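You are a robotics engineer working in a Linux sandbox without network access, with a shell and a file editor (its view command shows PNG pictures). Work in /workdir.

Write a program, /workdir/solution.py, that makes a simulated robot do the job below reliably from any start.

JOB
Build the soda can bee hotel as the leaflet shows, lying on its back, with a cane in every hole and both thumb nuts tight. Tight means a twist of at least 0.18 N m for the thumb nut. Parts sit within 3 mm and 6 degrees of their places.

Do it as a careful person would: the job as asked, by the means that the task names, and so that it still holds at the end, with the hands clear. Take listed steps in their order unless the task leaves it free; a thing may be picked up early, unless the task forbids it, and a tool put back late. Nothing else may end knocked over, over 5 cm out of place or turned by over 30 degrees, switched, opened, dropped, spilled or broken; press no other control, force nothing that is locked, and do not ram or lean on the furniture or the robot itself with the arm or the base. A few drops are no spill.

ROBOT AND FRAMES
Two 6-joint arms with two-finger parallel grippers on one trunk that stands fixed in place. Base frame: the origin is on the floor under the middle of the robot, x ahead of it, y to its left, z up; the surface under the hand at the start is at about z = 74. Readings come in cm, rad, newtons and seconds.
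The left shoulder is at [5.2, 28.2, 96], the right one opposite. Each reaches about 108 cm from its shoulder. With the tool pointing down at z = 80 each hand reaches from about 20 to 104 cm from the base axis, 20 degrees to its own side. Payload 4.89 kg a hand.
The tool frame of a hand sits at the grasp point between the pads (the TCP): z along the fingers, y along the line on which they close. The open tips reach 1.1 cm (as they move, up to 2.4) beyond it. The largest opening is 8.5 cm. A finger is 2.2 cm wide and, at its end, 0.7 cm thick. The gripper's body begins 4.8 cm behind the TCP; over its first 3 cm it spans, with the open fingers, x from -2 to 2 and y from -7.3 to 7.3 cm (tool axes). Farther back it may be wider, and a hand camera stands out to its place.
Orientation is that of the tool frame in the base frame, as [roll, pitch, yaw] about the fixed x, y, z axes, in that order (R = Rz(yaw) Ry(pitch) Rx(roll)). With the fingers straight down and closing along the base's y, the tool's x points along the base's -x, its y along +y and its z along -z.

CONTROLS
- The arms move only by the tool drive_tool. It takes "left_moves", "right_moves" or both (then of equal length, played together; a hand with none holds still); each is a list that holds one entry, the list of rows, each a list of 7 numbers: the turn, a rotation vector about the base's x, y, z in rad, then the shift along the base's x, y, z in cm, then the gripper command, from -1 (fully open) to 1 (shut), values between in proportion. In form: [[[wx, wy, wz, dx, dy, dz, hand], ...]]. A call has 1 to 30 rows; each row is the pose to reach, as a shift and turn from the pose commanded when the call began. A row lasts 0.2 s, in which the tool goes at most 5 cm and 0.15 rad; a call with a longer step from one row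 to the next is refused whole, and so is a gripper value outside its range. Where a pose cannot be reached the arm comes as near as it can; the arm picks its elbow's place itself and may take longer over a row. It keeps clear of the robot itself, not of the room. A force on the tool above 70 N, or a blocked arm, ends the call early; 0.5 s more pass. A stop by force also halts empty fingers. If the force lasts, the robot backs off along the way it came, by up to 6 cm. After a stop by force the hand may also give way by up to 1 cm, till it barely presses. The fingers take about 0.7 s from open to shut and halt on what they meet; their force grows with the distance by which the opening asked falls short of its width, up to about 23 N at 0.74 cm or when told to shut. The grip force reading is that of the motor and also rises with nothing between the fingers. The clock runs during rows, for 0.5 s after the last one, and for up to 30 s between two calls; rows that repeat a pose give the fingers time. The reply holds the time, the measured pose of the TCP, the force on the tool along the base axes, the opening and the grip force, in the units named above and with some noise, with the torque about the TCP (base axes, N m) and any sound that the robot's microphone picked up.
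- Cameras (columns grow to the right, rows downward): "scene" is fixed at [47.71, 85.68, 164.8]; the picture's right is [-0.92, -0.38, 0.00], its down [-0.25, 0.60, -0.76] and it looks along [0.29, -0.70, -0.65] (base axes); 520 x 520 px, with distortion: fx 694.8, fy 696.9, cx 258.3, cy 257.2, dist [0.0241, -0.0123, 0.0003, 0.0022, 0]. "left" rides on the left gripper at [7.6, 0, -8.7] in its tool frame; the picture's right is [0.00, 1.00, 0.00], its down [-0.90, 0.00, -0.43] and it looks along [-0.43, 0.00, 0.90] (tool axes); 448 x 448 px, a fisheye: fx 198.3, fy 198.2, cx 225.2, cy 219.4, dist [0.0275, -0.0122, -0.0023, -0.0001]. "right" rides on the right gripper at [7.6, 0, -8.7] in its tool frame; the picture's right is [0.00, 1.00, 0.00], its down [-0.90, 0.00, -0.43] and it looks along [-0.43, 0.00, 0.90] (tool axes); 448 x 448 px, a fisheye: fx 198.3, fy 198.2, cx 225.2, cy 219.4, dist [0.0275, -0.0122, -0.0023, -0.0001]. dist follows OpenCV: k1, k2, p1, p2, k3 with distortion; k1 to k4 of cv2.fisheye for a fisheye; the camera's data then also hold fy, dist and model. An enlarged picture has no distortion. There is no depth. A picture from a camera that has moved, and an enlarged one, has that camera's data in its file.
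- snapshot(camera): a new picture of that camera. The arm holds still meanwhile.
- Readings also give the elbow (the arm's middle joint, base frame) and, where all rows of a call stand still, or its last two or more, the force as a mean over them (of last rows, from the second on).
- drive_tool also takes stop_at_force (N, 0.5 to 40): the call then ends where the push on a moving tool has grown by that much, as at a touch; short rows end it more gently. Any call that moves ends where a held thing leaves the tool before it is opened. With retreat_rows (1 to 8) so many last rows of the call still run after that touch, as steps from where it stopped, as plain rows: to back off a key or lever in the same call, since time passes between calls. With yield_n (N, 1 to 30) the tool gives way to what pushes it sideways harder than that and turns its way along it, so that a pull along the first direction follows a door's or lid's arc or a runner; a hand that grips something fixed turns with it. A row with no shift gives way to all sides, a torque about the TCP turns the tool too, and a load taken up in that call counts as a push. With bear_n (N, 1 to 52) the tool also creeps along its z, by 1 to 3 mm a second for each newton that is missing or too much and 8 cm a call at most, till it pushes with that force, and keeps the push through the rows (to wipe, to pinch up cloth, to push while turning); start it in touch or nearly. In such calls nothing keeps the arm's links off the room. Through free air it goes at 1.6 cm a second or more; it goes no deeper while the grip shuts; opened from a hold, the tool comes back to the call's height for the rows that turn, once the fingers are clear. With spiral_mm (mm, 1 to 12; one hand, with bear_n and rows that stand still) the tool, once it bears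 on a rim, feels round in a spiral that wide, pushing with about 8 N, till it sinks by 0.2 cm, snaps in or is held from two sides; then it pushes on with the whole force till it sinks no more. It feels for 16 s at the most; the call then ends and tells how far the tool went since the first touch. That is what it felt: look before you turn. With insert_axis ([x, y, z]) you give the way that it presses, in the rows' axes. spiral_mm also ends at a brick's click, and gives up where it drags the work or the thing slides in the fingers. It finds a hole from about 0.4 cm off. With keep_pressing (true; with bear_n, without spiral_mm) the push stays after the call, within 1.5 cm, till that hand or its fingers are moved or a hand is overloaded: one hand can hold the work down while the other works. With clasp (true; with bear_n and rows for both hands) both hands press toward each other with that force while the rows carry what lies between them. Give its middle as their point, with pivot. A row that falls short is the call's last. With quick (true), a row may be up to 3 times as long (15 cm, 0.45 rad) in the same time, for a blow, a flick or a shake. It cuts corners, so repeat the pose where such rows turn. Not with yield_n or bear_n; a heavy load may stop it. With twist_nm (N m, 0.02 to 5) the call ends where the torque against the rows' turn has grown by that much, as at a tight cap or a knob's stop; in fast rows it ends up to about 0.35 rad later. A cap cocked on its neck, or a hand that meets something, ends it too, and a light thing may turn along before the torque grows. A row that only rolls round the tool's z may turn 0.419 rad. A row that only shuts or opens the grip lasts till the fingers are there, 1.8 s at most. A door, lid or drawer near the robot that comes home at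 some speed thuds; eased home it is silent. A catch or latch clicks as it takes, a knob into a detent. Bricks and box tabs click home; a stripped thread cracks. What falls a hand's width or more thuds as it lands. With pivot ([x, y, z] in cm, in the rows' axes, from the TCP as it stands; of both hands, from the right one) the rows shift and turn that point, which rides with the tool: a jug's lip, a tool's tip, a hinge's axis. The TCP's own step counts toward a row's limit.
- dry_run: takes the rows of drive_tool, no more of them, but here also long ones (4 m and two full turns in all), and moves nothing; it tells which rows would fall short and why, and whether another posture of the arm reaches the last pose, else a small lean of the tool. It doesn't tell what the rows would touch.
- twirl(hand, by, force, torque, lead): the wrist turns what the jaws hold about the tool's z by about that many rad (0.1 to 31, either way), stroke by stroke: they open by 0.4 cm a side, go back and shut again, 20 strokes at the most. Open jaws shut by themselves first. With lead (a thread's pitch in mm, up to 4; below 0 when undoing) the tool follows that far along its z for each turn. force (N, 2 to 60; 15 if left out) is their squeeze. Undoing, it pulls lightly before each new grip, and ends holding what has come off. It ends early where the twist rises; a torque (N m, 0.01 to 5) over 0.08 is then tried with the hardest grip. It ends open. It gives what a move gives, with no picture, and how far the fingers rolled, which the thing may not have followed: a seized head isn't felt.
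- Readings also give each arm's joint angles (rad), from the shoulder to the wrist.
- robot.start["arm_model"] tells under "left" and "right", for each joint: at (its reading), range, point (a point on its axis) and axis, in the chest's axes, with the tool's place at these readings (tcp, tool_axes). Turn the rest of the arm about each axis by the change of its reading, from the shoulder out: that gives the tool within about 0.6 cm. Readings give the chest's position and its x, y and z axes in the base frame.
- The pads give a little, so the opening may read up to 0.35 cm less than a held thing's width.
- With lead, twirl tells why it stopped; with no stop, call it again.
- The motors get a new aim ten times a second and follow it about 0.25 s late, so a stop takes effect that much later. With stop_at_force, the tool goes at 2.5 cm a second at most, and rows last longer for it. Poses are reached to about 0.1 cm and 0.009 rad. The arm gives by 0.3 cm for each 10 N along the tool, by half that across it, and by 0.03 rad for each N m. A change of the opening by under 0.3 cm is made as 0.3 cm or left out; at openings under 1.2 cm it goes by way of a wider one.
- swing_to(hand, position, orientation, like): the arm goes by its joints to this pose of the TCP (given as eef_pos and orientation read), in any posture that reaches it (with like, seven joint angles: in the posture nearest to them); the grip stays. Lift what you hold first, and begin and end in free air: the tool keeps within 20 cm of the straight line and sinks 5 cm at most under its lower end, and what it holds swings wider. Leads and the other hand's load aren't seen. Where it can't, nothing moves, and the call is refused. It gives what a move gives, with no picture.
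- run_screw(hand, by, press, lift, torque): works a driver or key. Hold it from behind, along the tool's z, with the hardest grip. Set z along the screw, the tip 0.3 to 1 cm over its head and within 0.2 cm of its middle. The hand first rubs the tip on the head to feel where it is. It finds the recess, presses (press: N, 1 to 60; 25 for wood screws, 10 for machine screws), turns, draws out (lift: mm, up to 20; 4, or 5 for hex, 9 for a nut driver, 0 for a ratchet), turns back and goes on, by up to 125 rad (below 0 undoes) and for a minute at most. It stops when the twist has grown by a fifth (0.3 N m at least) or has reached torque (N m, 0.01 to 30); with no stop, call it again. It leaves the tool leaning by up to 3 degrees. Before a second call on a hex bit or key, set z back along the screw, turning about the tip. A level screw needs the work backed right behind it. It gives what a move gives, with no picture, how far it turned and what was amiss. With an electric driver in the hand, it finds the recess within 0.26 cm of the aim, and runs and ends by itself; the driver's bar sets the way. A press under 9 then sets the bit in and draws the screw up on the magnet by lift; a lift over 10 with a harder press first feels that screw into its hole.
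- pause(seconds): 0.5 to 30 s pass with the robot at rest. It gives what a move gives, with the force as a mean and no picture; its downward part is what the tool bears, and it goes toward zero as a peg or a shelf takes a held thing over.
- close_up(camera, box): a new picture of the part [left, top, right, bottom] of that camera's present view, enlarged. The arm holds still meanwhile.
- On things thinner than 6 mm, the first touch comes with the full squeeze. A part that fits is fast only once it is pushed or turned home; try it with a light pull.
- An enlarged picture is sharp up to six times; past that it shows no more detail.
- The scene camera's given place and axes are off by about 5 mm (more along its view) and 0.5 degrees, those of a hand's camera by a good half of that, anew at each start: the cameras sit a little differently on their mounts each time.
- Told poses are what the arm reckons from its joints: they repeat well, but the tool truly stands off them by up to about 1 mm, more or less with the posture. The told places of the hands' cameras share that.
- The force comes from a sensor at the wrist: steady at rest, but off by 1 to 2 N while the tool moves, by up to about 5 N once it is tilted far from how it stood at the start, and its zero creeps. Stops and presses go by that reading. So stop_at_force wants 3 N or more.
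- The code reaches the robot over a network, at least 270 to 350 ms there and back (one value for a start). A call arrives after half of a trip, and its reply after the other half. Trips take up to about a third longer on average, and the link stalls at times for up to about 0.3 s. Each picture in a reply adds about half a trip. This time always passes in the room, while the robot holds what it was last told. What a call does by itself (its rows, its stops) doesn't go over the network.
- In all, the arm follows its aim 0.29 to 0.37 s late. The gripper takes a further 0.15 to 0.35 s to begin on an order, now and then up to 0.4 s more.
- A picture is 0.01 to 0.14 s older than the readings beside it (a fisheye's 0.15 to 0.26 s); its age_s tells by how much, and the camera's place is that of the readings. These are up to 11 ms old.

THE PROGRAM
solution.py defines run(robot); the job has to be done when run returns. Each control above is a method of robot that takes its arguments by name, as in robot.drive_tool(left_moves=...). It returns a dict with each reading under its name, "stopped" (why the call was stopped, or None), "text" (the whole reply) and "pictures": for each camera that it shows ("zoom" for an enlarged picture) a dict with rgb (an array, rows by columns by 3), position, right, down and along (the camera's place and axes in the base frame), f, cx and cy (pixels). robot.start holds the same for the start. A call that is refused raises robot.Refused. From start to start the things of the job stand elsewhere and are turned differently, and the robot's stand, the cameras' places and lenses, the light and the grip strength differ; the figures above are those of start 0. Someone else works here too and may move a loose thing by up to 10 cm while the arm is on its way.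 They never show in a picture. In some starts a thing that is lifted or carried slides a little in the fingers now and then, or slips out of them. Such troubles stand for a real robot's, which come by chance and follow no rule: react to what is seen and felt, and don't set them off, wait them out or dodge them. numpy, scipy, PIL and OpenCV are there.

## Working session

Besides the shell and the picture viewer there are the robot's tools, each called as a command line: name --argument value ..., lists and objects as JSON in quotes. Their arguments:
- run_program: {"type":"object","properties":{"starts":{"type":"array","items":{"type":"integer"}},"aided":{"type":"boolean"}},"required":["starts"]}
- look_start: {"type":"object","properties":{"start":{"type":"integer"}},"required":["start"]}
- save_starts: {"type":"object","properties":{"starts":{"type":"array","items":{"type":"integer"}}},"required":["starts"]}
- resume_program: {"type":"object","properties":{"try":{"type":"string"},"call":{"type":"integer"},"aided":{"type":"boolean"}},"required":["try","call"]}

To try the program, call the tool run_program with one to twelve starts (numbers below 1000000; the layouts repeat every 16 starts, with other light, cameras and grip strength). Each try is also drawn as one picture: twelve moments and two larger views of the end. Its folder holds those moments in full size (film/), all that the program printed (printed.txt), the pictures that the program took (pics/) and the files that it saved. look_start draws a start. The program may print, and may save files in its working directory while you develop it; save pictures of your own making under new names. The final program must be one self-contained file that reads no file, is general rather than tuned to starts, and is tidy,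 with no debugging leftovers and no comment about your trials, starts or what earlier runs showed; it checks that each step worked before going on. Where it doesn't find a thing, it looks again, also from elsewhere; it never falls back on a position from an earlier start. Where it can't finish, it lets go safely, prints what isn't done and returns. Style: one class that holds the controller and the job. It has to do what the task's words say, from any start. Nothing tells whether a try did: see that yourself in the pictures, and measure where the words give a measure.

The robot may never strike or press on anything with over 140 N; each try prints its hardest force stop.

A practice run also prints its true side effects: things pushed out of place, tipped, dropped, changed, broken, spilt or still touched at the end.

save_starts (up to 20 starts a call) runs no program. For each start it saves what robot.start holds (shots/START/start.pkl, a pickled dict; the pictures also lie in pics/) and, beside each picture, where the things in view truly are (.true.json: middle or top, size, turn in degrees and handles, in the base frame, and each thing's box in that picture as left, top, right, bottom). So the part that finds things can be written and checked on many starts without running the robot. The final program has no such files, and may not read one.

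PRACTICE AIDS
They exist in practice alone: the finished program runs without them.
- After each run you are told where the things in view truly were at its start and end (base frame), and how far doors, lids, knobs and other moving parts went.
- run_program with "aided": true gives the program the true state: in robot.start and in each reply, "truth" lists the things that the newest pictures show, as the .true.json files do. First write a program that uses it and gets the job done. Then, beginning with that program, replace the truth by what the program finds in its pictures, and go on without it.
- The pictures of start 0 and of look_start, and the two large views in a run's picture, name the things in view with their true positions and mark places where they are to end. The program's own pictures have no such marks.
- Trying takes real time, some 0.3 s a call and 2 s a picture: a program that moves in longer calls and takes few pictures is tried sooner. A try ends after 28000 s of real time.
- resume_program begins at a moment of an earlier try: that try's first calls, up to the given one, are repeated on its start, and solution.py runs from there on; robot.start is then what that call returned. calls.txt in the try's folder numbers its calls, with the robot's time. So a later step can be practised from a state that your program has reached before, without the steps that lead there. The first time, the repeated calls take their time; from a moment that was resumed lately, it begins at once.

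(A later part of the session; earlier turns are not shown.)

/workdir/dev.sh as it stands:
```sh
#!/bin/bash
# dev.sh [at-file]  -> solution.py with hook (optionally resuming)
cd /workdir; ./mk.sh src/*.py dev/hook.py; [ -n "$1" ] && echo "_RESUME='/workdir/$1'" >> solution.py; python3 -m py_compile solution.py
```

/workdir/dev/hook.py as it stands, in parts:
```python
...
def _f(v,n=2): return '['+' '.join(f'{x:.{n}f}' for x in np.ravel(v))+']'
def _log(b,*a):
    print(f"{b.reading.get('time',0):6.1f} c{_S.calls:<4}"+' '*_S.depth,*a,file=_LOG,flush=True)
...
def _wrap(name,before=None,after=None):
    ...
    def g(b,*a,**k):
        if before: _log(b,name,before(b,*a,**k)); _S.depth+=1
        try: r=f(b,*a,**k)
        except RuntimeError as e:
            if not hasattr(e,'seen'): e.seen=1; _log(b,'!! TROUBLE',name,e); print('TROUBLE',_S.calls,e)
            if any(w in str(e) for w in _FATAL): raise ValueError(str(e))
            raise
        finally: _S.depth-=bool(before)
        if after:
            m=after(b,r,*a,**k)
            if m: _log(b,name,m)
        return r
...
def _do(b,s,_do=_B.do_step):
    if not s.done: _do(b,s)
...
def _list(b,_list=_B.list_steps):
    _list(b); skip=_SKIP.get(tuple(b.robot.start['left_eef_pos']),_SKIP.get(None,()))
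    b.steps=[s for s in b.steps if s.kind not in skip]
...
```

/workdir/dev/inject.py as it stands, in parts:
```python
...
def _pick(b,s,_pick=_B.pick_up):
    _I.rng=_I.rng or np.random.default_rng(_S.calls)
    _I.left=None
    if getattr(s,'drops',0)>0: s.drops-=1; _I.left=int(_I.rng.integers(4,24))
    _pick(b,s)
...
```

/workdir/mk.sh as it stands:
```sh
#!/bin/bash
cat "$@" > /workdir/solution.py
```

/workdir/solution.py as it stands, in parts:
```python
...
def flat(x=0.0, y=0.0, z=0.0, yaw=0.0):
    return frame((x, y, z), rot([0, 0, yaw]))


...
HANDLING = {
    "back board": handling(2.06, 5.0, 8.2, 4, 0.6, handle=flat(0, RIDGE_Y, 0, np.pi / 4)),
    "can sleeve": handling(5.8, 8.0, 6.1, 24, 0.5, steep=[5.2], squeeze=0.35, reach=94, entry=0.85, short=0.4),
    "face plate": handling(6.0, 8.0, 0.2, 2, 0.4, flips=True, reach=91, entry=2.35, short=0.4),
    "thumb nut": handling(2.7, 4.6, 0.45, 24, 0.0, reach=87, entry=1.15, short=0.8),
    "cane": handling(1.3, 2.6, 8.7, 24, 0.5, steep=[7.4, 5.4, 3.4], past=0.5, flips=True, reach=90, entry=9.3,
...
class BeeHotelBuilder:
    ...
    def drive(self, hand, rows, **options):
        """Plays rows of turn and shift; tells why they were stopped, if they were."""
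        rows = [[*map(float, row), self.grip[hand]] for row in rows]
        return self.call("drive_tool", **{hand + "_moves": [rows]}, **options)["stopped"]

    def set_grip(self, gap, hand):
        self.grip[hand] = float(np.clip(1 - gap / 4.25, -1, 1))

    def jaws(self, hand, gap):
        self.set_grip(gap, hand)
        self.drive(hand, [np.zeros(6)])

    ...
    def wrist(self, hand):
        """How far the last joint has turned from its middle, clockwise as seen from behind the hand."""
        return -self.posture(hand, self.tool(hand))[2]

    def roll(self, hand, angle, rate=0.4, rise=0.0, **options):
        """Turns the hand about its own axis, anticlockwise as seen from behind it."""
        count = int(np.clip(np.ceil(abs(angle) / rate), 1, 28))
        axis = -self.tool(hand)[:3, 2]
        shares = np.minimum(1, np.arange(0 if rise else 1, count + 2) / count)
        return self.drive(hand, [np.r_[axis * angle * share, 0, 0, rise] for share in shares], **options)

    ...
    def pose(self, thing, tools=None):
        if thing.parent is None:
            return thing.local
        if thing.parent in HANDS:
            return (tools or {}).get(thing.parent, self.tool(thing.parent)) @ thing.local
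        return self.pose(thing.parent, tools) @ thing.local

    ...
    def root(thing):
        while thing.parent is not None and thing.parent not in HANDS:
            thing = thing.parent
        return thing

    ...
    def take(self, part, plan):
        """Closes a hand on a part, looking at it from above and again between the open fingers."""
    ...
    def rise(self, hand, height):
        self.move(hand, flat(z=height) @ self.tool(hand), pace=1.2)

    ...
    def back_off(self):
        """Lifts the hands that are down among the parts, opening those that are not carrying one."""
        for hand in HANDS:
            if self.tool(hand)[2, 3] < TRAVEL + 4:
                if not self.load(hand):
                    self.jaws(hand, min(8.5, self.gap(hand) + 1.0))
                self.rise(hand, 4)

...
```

View /tmp/m.png

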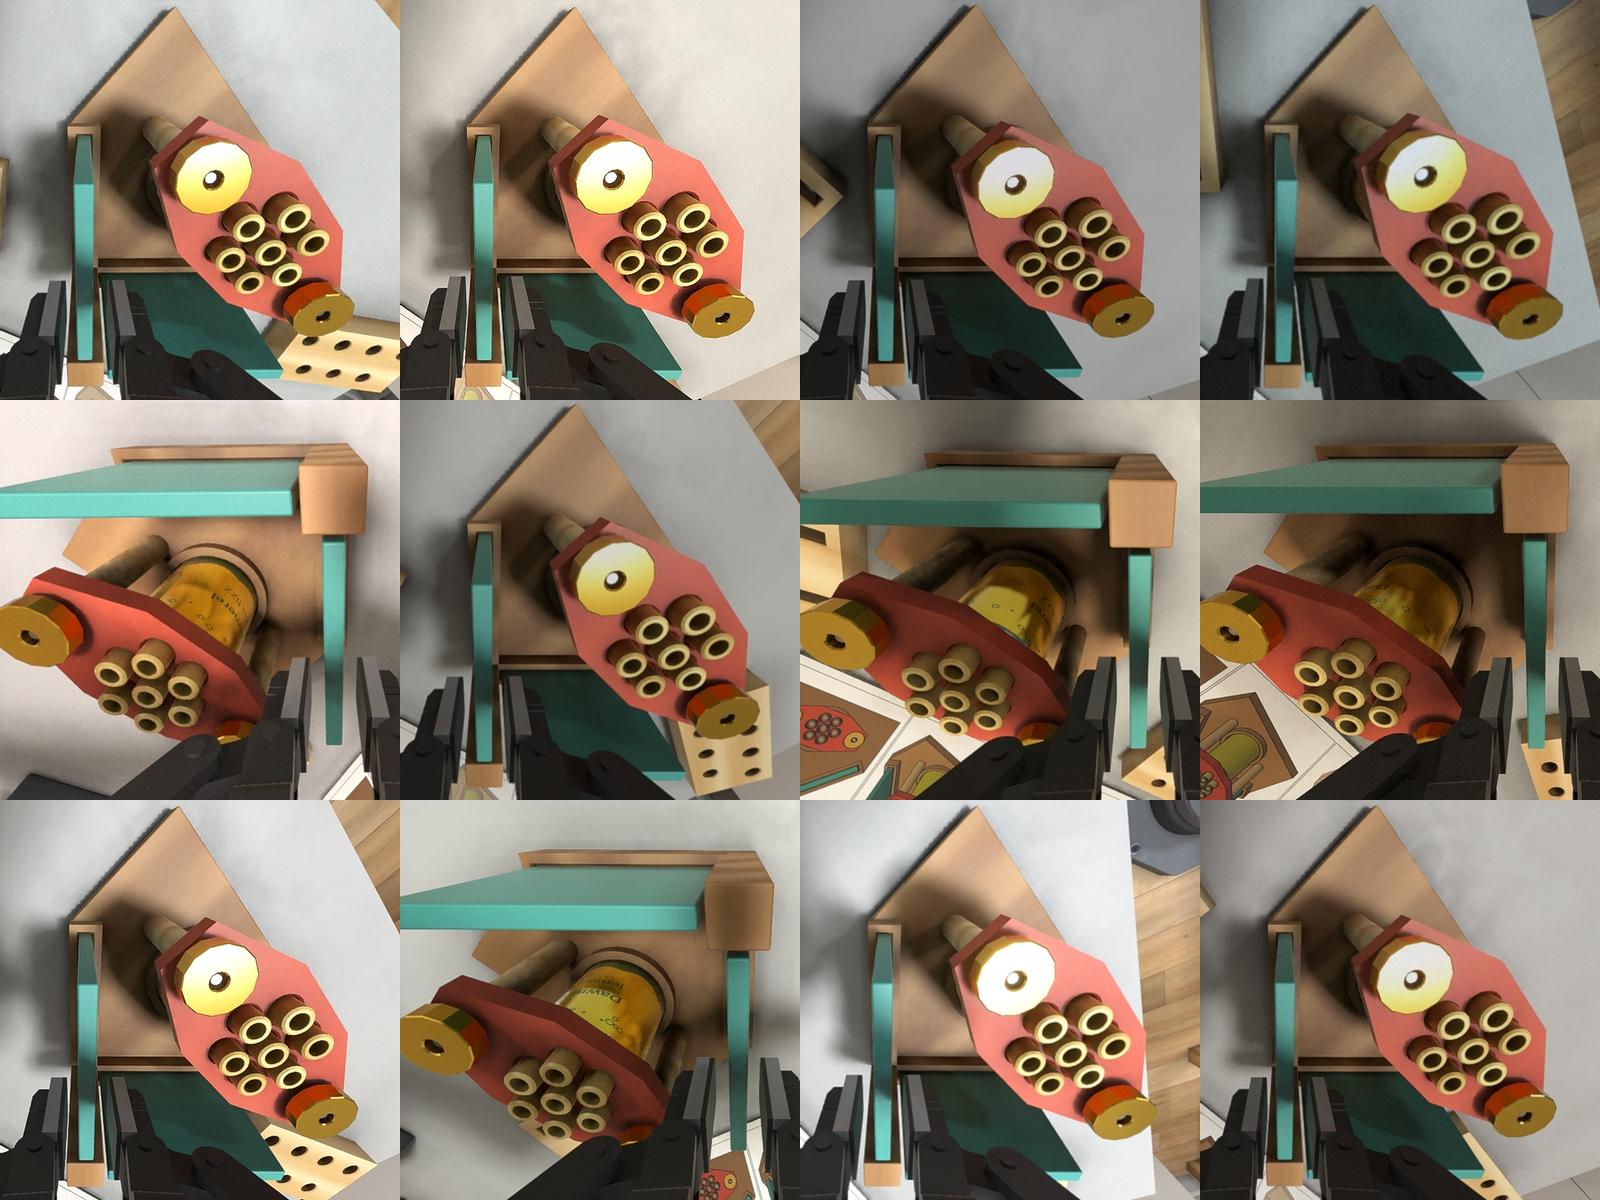

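```bash
cd /workdir && cat > dev/exp_moved.py <<'EOF'

# ---- development only: wrong beliefs about big things (as if moved), and an undo test of both nuts
_M=SimpleNamespace(rng=None,at={})
def _shift(b,t):
    r=_M.rng; d=r.uniform(1,10); a=r.uniform(0,7); y=r.uniform(-.35,.35)*r.integers(2); old=t.local
    t.local=flat(d*np.cos(a),d*np.sin(a))@t.local@flat(yaw=y); _log(b,'MOVED',t.kind,f'{d:.1f} cm {y:.2f}')
def _list3(b,_list=_B.list_steps):
    _list(b); r=_M.rng=np.random.default_rng(int(abs(sum(b.robot.start['left_eef_pos'])*1000+b.things[0].local[0,3]*1e4)))
    b.steps=[s for i,s in enumerate(b.steps) if i not in (7,8,9,10)]
    b.steps[int(r.integers(0,4))].move_board=b.steps[int(r.integers(4,9))].move_board=True
    b.steps[int(r.integers(4,7))].move_root=b.steps[int(r.integers(7,9))].move_root=True
_B.list_steps=_list3
def _pick3(b,s,_pick=_B.pick_up):
    if s.__dict__.pop('move_root',0): _shift(b,b.root(s.part))
    _pick(b,s)
    if s.__dict__.pop('move_board',0): _shift(b,b.board)
_B.pick_up=_pick3
def _undo(b,s):
    plan=b.plan(s.part,b.pose(s.part)); h=plan.hand; way=HANDLING[s.kind]
    b.take(s.part,plan); b.jaws(h,way.width+1.2); b.roll(h,b.wrist(h)-1.0,rise=.3); b.jaws(h,way.closed)
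    idle=b.reading[h+'_moment'][2]; T=[]; push=b.reading[h+'_finger_force']/2.5
    for _ in range(12):
        b.roll(h,.05,bear_n=push,keep_pressing=True); T.append(idle-b.reading[h+'_moment'][2])
    _log(b,'UNDO',_f(T)); print('undo',round(max(T),2)); b.set_grip(way.width+1.2,h); b.drive(h,[(0,0,0,0,0,.5)]*4); b.rise(h,4)
def _do3(b,s,_do=_B.do_step):
    _do(b,s)
    if s is b.steps[3]:
        for n in b.steps[2:4]:
            try: _undo(b,n)
            except RuntimeError as e: print('undo failed',e); b.back_off()
_B.do_step=_do3
EOF
./dev.sh; cat dev/exp_moved.py >> solution.py; sed -i "s/; print('TROUBLE',_S.calls,e)//" solution.py; python3 -m py_compile solution.py
```

```text
(no output)
```

run_program --starts '[16,17,19,21,22,25,26,31]' --aided true

```text
start 16: the program ran to its end; ended at 966 s after 456 calls; force stops 0; side effects: none; picture: runs/027_start16/film.png
truly, at the start (base frame, cm): back board middle [80.1, 1.0, 80.2], turned 110.0 degrees; lined can sleeve middle [64.8, 26.3, 78.2], turned 141.0 degrees; drilled face plate middle [70.4, -22.8, 74.6], turned -89.0 degrees; roof board middle [87.3, -22.7, 79.9], turned -69.0 degrees; roof board middle [92.0, -20.9, 79.9], turned -69.0 degrees; bamboo cane middle [78.8, 28.4, 79.7], turned -105.0 degrees; bamboo cane middle [77.9, 25.0, 79.7], turned -105.0 degrees; bamboo cane middle [77.0, 21.6, 79.7], turned -105.0 degrees; bamboo cane middle [76.0, 18.3, 79.7], turned -105.0 degrees; bamboo cane middle [82.2, 25.6, 79.7], turned -105.0 degrees; bamboo cane middle [81.3, 22.2, 79.7], turned -105.0 degrees; bamboo cane middle [80.4, 18.9, 79.7], turned -105.0 degrees; thumb nut middle [79.7, -30.9, 74.7], turned -84.0 degrees; thumb nut middle [62.7, -1.6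, 74.7], turned 56.0 degrees; address label middle [69.5, -41.5, 81.5], turned -90.0 degrees; label feeder middle [72.1, -41.5, 77.7], turned -90.0 degrees
truly, at the end (base frame, cm): back board middle [78.6, -1.1, 80.2], turned 100.0 degrees; lined can sleeve middle [82.5, -0.4, 79.7], turned 91.0 degrees; drilled face plate middle [82.5, -0.4, 84.6], turned -80.0 degrees; roof board middle [74.8, 2.7, 80.9], turned 55.0 degrees; roof board middle [76.3, -6.0, 80.9], turned -35.0 degrees; bamboo cane middle [82.5, -0.5, 81.1], turned -155.0 degrees; bamboo cane middle [82.2, 1.3, 81.1], turned 131.0 degrees; bamboo cane middle [81.0, 0.1, 81.1], turned -141.0 degrees; bamboo cane middle [76.0, 18.3, 79.7], turned -105.0 degrees; bamboo cane middle [82.2, 25.6, 79.7], turned -105.0 degrees; bamboo cane middle [81.3, 22.2, 79.7], turned -105.0 degrees; bamboo cane middle [80.4, 18.9, 79.7], turned -105.0 degrees; thumb nut middle [83.3, -5.1, 85.9], turned -119.0 degrees; thumb nut middle [81.7, 4.3, 85.9], turned 72.0 degrees; address label middle [69.5, -41.5, 81.5], turned -90.0 degrees; label feeder middle [72.1, -41.5, 77.7], turned -90.0 degrees
the back board is not where it was
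thumb nut tightened to 0.37 N m
thumb nut tightened to 0.30 N m
undo 0.22
undo 0.27
the cane is not where it was
the roof board is not where it was
the back board is not where it was
the bee hotel is built
done 9 cpu 57

start 17: the program ran to its end; ended at 1032 s after 495 calls; force stops 0; side effects: none; picture: runs/027_start17/film.png
truly, at the start (base frame, cm): back board middle [89.7, -2.8, 80.2], turned -94.0 degrees; lined can sleeve middle [71.5, -0.7, 78.2], turned -75.0 degrees; drilled face plate middle [73.4, -14.2, 74.6], turned 79.0 degrees; roof board middle [87.7, -26.4, 79.9], turned -77.0 degrees; roof board middle [92.5, -25.2, 79.9], turned -77.0 degrees; bamboo cane middle [77.8, 21.2, 79.7], turned -72.0 degrees; bamboo cane middle [78.9, 17.9, 79.7], turned -72.0 degrees; bamboo cane middle [80.0, 14.5, 79.7], turned -72.0 degrees; bamboo cane middle [81.1, 11.2, 79.7], turned -72.0 degrees; bamboo cane middle [82.2, 20.8, 79.7], turned -72.0 degrees; bamboo cane middle [83.3, 17.5, 79.7], turned -72.0 degrees; bamboo cane middle [84.4, 14.1, 79.7], turned -72.0 degrees; thumb nut middle [68.8, -26.7, 74.7], turned 85.0 degrees; thumb nut middle [77.1, -27.3, 74.7], turned -156.0 degrees; address label middle [74.5, -46.5, 81.5], turned -90.0 degrees; label feeder middle [77.1, -46.5, 77.7], turned -90.0 degrees
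truly, at the end (base frame, cm): back board middle [79.4, -6.6, 80.2], turned -89.0 degrees; lined can sleeve middle [75.5, -6.7, 79.7], turned -29.0 degrees; drilled face plate middle [75.5, -6.7, 84.6], turned 91.0 degrees; roof board middle [82.6, -11.0, 80.9], turned 47.0 degrees; roof board middle [82.3, -2.1, 80.9], turned -44.0 degrees; bamboo cane middle [75.4, -6.7, 81.1], turned -43.0 degrees; bamboo cane middle [75.5, -8.4, 81.1], turned -121.0 degrees; bamboo cane middle [77.0, -7.5, 81.1], turned -72.0 degrees; bamboo cane middle [81.1, 11.2, 79.7], turned -72.0 degrees; bamboo cane middle [82.2, 20.8, 79.7], turned -72.0 degrees; bamboo cane middle [83.3, 17.5, 79.7], turned -72.0 degrees; bamboo cane middle [84.4, 14.1, 79.7], turned -72.0 degrees; thumb nut middle [75.5, -11.5, 85.9], turned 86.0 degrees; thumb nut middle [75.3, -1.9, 85.9], turned -116.0 degrees; address label middle [74.5, -46.5, 81.5], turned -90.0 degrees; label feeder middle [77.1, -46.5, 77.7], turned -90.0 degrees
the back board is not where it was
thumb nut tightened to 0.29 N m
thumb nut tightened to 0.27 N m
undo 0.23
undo 0.3
the cane is not where it was
the back board is not where it was
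the roof board is not where it was
the bee hotel is built
done 9 cpu 58

start 19: the program ran to its end; ended at 1007 s after 481 calls; force stops 0; side effects: none; picture: runs/027_start19/film.png
truly, at the start (base frame, cm): back board middle [83.1, 1.7, 80.2], turned -79.0 degrees; lined can sleeve middle [68.3, 26.2, 78.2], turned 101.0 degrees; drilled face plate middle [77.5, -18.2, 74.6], turned -86.0 degrees; roof board middle [87.4, -22.3, 79.9], turned -105.0 degrees; roof board middle [92.3, -23.5, 79.9], turned -105.0 degrees; bamboo cane middle [78.9, 27.4, 79.7], turned -109.0 degrees; bamboo cane middle [77.7, 24.1, 79.7], turned -109.0 degrees; bamboo cane middle [76.6, 20.7, 79.7], turned -109.0 degrees; bamboo cane middle [75.5, 17.4, 79.7], turned -109.0 degrees; bamboo cane middle [82.1, 24.4, 79.7], turned -109.0 degrees; bamboo cane middle [80.9, 21.1, 79.7], turned -109.0 degrees; bamboo cane middle [79.8, 17.8, 79.7], turned -109.0 degrees; thumb nut middle [70.4, -13.5, 74.7], turned -23.0 degrees; thumb nut middle [79.9, -30.9, 74.7], turned -28.0 degrees; cane holder middle [79.1, 21.8, 75.5], turned -109.0 degrees; address label middle [74.5, -41.5, 81.5], turned -90.0 degrees
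truly, at the end (base frame, cm): back board middle [77.1, -3.0, 80.2], turned -81.0 degrees; lined can sleeve middle [73.2, -3.5, 79.7], turned 50.0 degrees; drilled face plate middle [73.2, -3.5, 84.6], turned -81.0 degrees; roof board middle [80.8, -6.9, 80.9], turned -126.0 degrees; roof board middle [79.5, 1.9, 80.9], turned 143.0 degrees; bamboo cane middle [73.2, -3.4, 81.1], turned -155.0 degrees; bamboo cane middle [73.5, -5.2, 81.1], turned -81.0 degrees; bamboo cane middle [74.8, -4.1, 81.1], turned 176.0 degrees; bamboo cane middle [75.5, 17.4, 79.7], turned -109.0 degrees; bamboo cane middle [82.1, 24.4, 79.7], turned -109.0 degrees; bamboo cane middle [80.9, 21.1, 79.7], turned -109.0 degrees; bamboo cane middle [79.8, 17.8, 79.7], turned -109.0 degrees; thumb nut middle [73.9, -8.3, 85.9], turned -28.0 degrees; thumb nut middle [72.5, 1.2, 85.9], turned -63.0 degrees; address label middle [74.5, -41.5, 81.5], turned -90.0 degrees; label feeder middle [77.1, -41.5, 77.7], turned -90.0 degrees
the back board is not where it was
thumb nut tightened to 0.31 N m
thumb nut tightened to 0.34 N m
undo 0.25
undo 0.33
the cane is not where it was
the back board is not where it was
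the roof board is not where it was
the bee hotel is built
done 9 cpu 62

start 21: the program ran to its end; ended at 947 s after 457 calls; force stops 0; side effects: none; picture: runs/027_start21/film.png
truly, at the start (base frame, cm): back board middle [84.6, -3.9, 80.2], turned -96.0 degrees; lined can sleeve middle [70.7, 12.3, 78.2], turned -60.0 degrees; drilled face plate middle [68.7, -27.3, 74.6], turned -24.0 degrees; roof board middle [82.1, -25.4, 79.9], turned -77.0 degrees; roof board middle [86.9, -24.2, 79.9], turned -77.0 degrees; bamboo cane middle [83.6, 23.0, 79.7], turned -79.0 degrees; bamboo cane middle [84.3, 19.6, 79.7], turned -79.0 degrees; bamboo cane middle [85.0, 16.1, 79.7], turned -79.0 degrees; bamboo cane middle [85.7, 12.7, 79.7], turned -79.0 degrees; bamboo cane middle [87.9, 22.1, 79.7], turned -79.0 degrees; bamboo cane middle [88.6, 18.6, 79.7], turned -79.0 degrees; bamboo cane middle [89.3, 15.2, 79.7], turned -79.0 degrees; thumb nut middle [64.2, -11.9, 74.7], turned 145.0 degrees; thumb nut middle [63.3, -4.2, 74.7], turned -25.0 degrees; cane holder middle [86.6, 18.2, 75.5], turned -79.0 degrees; address label middle [69.5, -46.5, 81.5], turned -90.0 degrees
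truly, at the end (base frame, cm): back board middle [79.4, -7.4, 80.2], turned -88.0 degrees; lined can sleeve middle [75.4, -7.5, 79.7], turned -28.0 degrees; drilled face plate middle [75.4, -7.4, 84.6], turned 92.0 degrees; roof board middle [82.6, -11.7, 80.9], turned 47.0 degrees; roof board middle [82.3, -2.8, 80.9], turned -43.0 degrees; bamboo cane middle [75.5, -7.5, 81.1], turned -48.0 degrees; bamboo cane middle [75.5, -9.1, 81.1], turned -119.0 degrees; bamboo cane middle [77.0, -8.2, 81.1], turned -75.0 degrees; bamboo cane middle [85.7, 12.7, 79.7], turned -79.0 degrees; bamboo cane middle [87.9, 22.1, 79.7], turned -79.0 degrees; bamboo cane middle [88.6, 18.6, 79.7], turned -79.0 degrees; bamboo cane middle [89.3, 15.2, 79.7], turned -79.0 degrees; thumb nut middle [75.3, -2.7, 85.9], turned 169.0 degrees; thumb nut middle [75.6, -12.3, 85.9], turned 23.0 degrees; address label middle [69.5, -46.5, 81.5], turned -90.0 degrees; label feeder middle [72.1, -46.5, 77.7], turned -90.0 degrees
thumb nut tightened to 0.30 N m
the back board is not where it was
thumb nut tightened to 0.30 N m
undo 0.21
undo 0.21
the cane is not where it was
the back board is not where it was
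the bee hotel is built
done 9 cpu 51

start 22: the program ran to its end; ended at 984 s after 464 calls; force stops 0; side effects: none; picture: runs/027_start22/film.png
truly, at the start (base frame, cm): back board middle [84.5, -0.1, 80.2], turned -93.0 degrees; lined can sleeve middle [72.2, 19.0, 78.2], turned 143.0 degrees; drilled face plate middle [76.7, -18.1, 74.6], turned -99.0 degrees; roof board middle [88.1, -23.4, 79.9], turned -81.0 degrees; roof board middle [93.1, -22.7, 79.9], turned -81.0 degrees; bamboo cane middle [83.2, 27.0, 79.7], turned -97.0 degrees; bamboo cane middle [82.8, 23.5, 79.7], turned -97.0 degrees; bamboo cane middle [82.3, 20.1, 79.7], turned -97.0 degrees; bamboo cane middle [81.9, 16.6, 79.7], turned -97.0 degrees; bamboo cane middle [87.0, 24.8, 79.7], turned -97.0 degrees; bamboo cane middle [86.5, 21.3, 79.7], turned -97.0 degrees; bamboo cane middle [86.1, 17.8, 79.7], turned -97.0 degrees; thumb nut middle [74.0, -29.1, 74.7], turned -57.0 degrees; thumb nut middle [68.2, -6.6, 74.7], turned 11.0 degrees; address label middle [74.5, -41.5, 81.5], turned -90.0 degrees; label feeder middle [77.1, -41.5, 77.7], turned -90.0 degrees
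truly, at the end (base frame, cm): back board middle [77.4, -3.9, 80.2], turned -85.0 degrees; lined can sleeve middle [73.4, -4.2, 79.7], turned 104.0 degrees; drilled face plate middle [73.5, -4.3, 84.6], turned -85.0 degrees; roof board middle [80.8, -8.1, 80.9], turned 50.0 degrees; roof board middle [80.1, 0.8, 80.9], turned -40.0 degrees; bamboo cane middle [73.5, -4.3, 81.1], turned -159.0 degrees; bamboo cane middle [73.7, -5.9, 81.1], turned -117.0 degrees; bamboo cane middle [75.2, -4.9, 81.1], turned 170.0 degrees; bamboo cane middle [81.9, 16.6, 79.7], turned -97.0 degrees; bamboo cane middle [87.0, 24.8, 79.7], turned -97.0 degrees; bamboo cane middle [86.5, 21.3, 79.7], turned -97.0 degrees; bamboo cane middle [86.1, 17.8, 79.7], turned -97.0 degrees; thumb nut middle [73.9, -9.0, 85.9], turned 101.0 degrees; thumb nut middle [73.0, 0.5, 85.9], turned 35.0 degrees; address label middle [74.5, -41.5, 81.5], turned -90.0 degrees; label feeder middle [77.1, -41.5, 77.7], turned -90.0 degrees
the back board is not where it was
thumb nut tightened to 0.33 N m
thumb nut tightened to 0.34 N m
undo 0.24
undo 0.18
the back board is not where it was
the cane is not where it was
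the roof board is not where it was
the bee hotel is built
done 9 cpu 58

start 25: the program ran to its end; ended at 530 s after 240 calls; force stops 0; side effects: none; picture: runs/027_start25/film.png
truly, at the start (base frame, cm): back board middle [73.3, -2.0, 80.2], turned 26.0 degrees; lined can sleeve middle [63.0, -16.6, 78.2], turned -26.0 degrees; drilled face plate middle [88.4, -27.8, 74.6], turned 120.0 degrees; roof board middle [92.6, -18.8, 79.9], turned -32.0 degrees; roof board middle [95.3, -14.5, 79.9], turned -32.0 degrees; bamboo cane middle [58.0, 19.4, 79.7], turned -43.0 degrees; bamboo cane middle [60.6, 17.0, 79.7], turned -43.0 degrees; bamboo cane middle [63.2, 14.6, 79.7], turned -43.0 degrees; bamboo cane middle [65.7, 12.2, 79.7], turned -43.0 degrees; bamboo cane middle [62.0, 21.1, 79.7], turned -43.0 degrees; bamboo cane middle [64.6, 18.7, 79.7], turned -43.0 degrees; bamboo cane middle [67.2, 16.4, 79.7], turned -43.0 degrees; thumb nut middle [75.5, -21.3, 74.7], turned -124.0 degrees; thumb nut middle [80.8, -33.0, 74.7], turned 141.0 degrees; cane holder middle [63.3, 17.3, 75.5], turned -43.0 degrees
truly, at the end (base frame, cm): back board middle [73.3, -2.0, 80.2], turned 26.0 degrees; lined can sleeve middle [75.0, -5.6, 79.7], turned -27.0 degrees; drilled face plate middle [75.0, -5.6, 84.6], turned -154.0 degrees; roof board middle [92.6, -18.8, 79.9], turned -32.0 degrees; roof board middle [95.3, -14.5, 79.9], turned -32.0 degrees; bamboo cane middle [58.0, 19.4, 79.7], turned -43.0 degrees; bamboo cane middle [60.6, 17.0, 79.7], turned -43.0 degrees; bamboo cane middle [63.2, 14.6, 79.7], turned -43.0 degrees; bamboo cane middle [65.7, 12.2, 79.7], turned -43.0 degrees; bamboo cane middle [62.0, 21.1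, 79.7], turned -43.0 degrees; bamboo cane middle [64.6, 18.7, 79.7], turned -43.0 degrees; bamboo cane middle [67.2, 16.4, 79.7], turned -43.0 degrees; thumb nut middle [75.3, -24.8, 74.7], turned 110.0 degrees; thumb nut middle [80.8, -33.0, 74.7], turned 141.0 degrees; cane holder middle [63.3, 17.3, 75.5], turned -43.0 degrees
the can sleeve is not where it was
the back board is not where it was
the thumb nut has slipped out
the thumb nut lies where the fingers cannot take it
the thumb nut lies where the fingers cannot take it
the thumb nut lies where the fingers cannot take it
the thumb nut lies where the fingers cannot take it
the thumb nut lies where the fingers cannot take it
the thumb nut could not be fitted; not done: thumb nut, thumb nut, cane, cane, cane, roof board, roof board
done 2 cpu 63

start 26: the program ran to its end; ended at 1009 s after 483 calls; force stops 0; side effects: none; picture: runs/027_start26/film.png
truly, at the start (base frame, cm): back board middle [76.3, -3.5, 80.2], turned -177.0 degrees; lined can sleeve middle [65.6, 17.9, 78.2], turned -111.0 degrees; drilled face plate middle [69.7, -22.7, 74.6], turned -162.0 degrees; roof board middle [86.3, -25.7, 79.9], turned -80.0 degrees; roof board middle [91.2, -24.8, 79.9], turned -80.0 degrees; bamboo cane middle [73.2, 21.2, 79.7], turned -65.0 degrees; bamboo cane middle [74.7, 18.0, 79.7], turned -65.0 degrees; bamboo cane middle [76.2, 14.8, 79.7], turned -65.0 degrees; bamboo cane middle [77.6, 11.7, 79.7], turned -65.0 degrees; bamboo cane middle [77.6, 21.3, 79.7], turned -65.0 degrees; bamboo cane middle [79.1, 18.1, 79.7], turned -65.0 degrees; bamboo cane middle [80.5, 14.9, 79.7], turned -65.0 degrees; thumb nut middle [62.8, -9.1, 74.7], turned 116.0 degrees;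 thumb nut middle [69.5, -33.8, 74.7], turned -11.0 degrees; cane holder middle [77.2, 17.3, 75.5], turned -65.0 degrees; address label middle [69.5, -46.5, 81.5], turned -90.0 degrees
truly, at the end (base frame, cm): back board middle [76.8, -2.9, 80.2], turned -178.0 degrees; lined can sleeve middle [76.6, 1.1, 79.7], turned -124.0 degrees; drilled face plate middle [76.7, 1.1, 84.6], turned -178.0 degrees; roof board middle [72.5, -6.2, 80.9], turned -43.0 degrees; roof board middle [81.3, -5.8, 80.9], turned 47.0 degrees; bamboo cane middle [76.6, 1.1, 81.1], turned -59.0 degrees; bamboo cane middle [74.9, 1.0, 81.1], turned -30.0 degrees; bamboo cane middle [75.9, -0.5, 81.1], turned -70.0 degrees; bamboo cane middle [77.6, 11.7, 79.7], turned -65.0 degrees; bamboo cane middle [77.6, 21.3, 79.7], turned -65.0 degrees; bamboo cane middle [79.1, 18.1, 79.7], turned -65.0 degrees; bamboo cane middle [80.5, 14.9, 79.7], turned -65.0 degrees; thumb nut middle [81.4, 1.2, 85.9], turned 160.0 degrees; thumb nut middle [71.8, 0.9, 85.9], turned 112.0 degrees; address label middle [69.5, -46.5, 81.5], turned -90.0 degrees; label feeder middle [72.1, -46.5, 77.7], turned -90.0 degrees
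the back board is not where it was
the face plate is not where it was
thumb nut tightened to 0.31 N m
thumb nut tightened to 0.30 N m
undo 0.17
undo 0.26
the cane is not where it was
the back board is not where it was
the roof board is not where it was
the bee hotel is built
done 9 cpu 66

start 31: the program ran to its end; ended at 1012 s after 481 calls; force stops 0; side effects: none; picture: runs/027_start31/film.png
truly, at the start (base frame, cm): back board middle [81.5, 1.2, 80.2], turned 77.0 degrees; lined can sleeve middle [76.2, 22.5, 78.2], turned -169.0 degrees; drilled face plate middle [65.6, -18.2, 74.6], turned 88.0 degrees; roof board middle [84.8, -19.5, 79.9], turned -73.0 degrees; roof board middle [89.6, -18.0, 79.9], turned -73.0 degrees; bamboo cane middle [85.5, 27.4, 79.7], turned -90.0 degrees; bamboo cane middle [85.5, 23.9, 79.7], turned -90.0 degrees; bamboo cane middle [85.5, 20.4, 79.7], turned -90.0 degrees; bamboo cane middle [85.5, 16.9, 79.7], turned -90.0 degrees; bamboo cane middle [89.5, 25.6, 79.7], turned -90.0 degrees; bamboo cane middle [89.5, 22.1, 79.7], turned -90.0 degrees; bamboo cane middle [89.5, 18.6, 79.7], turned -90.0 degrees; thumb nut middle [71.9, -30.0, 74.7], turned 38.0 degrees; thumb nut middle [67.4, -5.7, 74.7], turned -11.0 degrees; address label middle [69.5, -41.5, 81.5], turned -90.0 degrees; label feeder middle [72.1, -41.5, 77.7], turned -90.0 degrees
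truly, at the end (base frame, cm): back board middle [75.3, -2.3, 80.2], turned 92.0 degrees; lined can sleeve middle [79.2, -2.2, 79.7], turned 133.0 degrees; drilled face plate middle [79.2, -2.2, 84.6], turned 92.0 degrees; roof board middle [72.0, 2.0, 80.9], turned 47.0 degrees; roof board middle [72.4, -6.9, 80.9], turned -43.0 degrees; bamboo cane middle [79.2, -2.2, 81.1], turned -46.0 degrees; bamboo cane middle [79.2, -0.5, 81.1], turned -119.0 degrees; bamboo cane middle [77.7, -1.3, 81.1], turned -44.0 degrees; bamboo cane middle [85.5, 16.9, 79.7], turned -90.0 degrees; bamboo cane middle [89.5, 25.6, 79.7], turned -90.0 degrees; bamboo cane middle [89.5, 22.1, 79.7], turned -90.0 degrees; bamboo cane middle [89.5, 18.6, 79.7], turned -90.0 degrees; thumb nut middle [79.1, 2.6, 85.9], turned -20.0 degrees; thumb nut middle [79.4, -7.0, 85.9], turned 15.0 degrees; address label middle [69.5, -41.5, 81.5], turned -90.0 degrees; label feeder middle [72.1, -41.5, 77.7], turned -90.0 degrees
the back board is not where it was
thumb nut tightened to 0.34 N m
thumb nut tightened to 0.35 N m
undo 0.36
undo 0.26
the back board is not where it was
the cane is not where it was
the roof board is not where it was
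the bee hotel is built
done 9 cpu 59
```

```bash
cd /workdir; ls; ls runs | tail -20
```

```text
__pycache__
bak
dev
dev.sh
mk.sh
mont.py
pics
runs
shots
solution.py
src
start0
026_start39
026_start40
026_start43
026_start44
026_start45
026_start46
026_start47
026_start48
026_start49
026_start50
026_start51
026_start52
027_start16
027_start17
027_start19
027_start21
027_start22
027_start25
027_start26
027_start31
```

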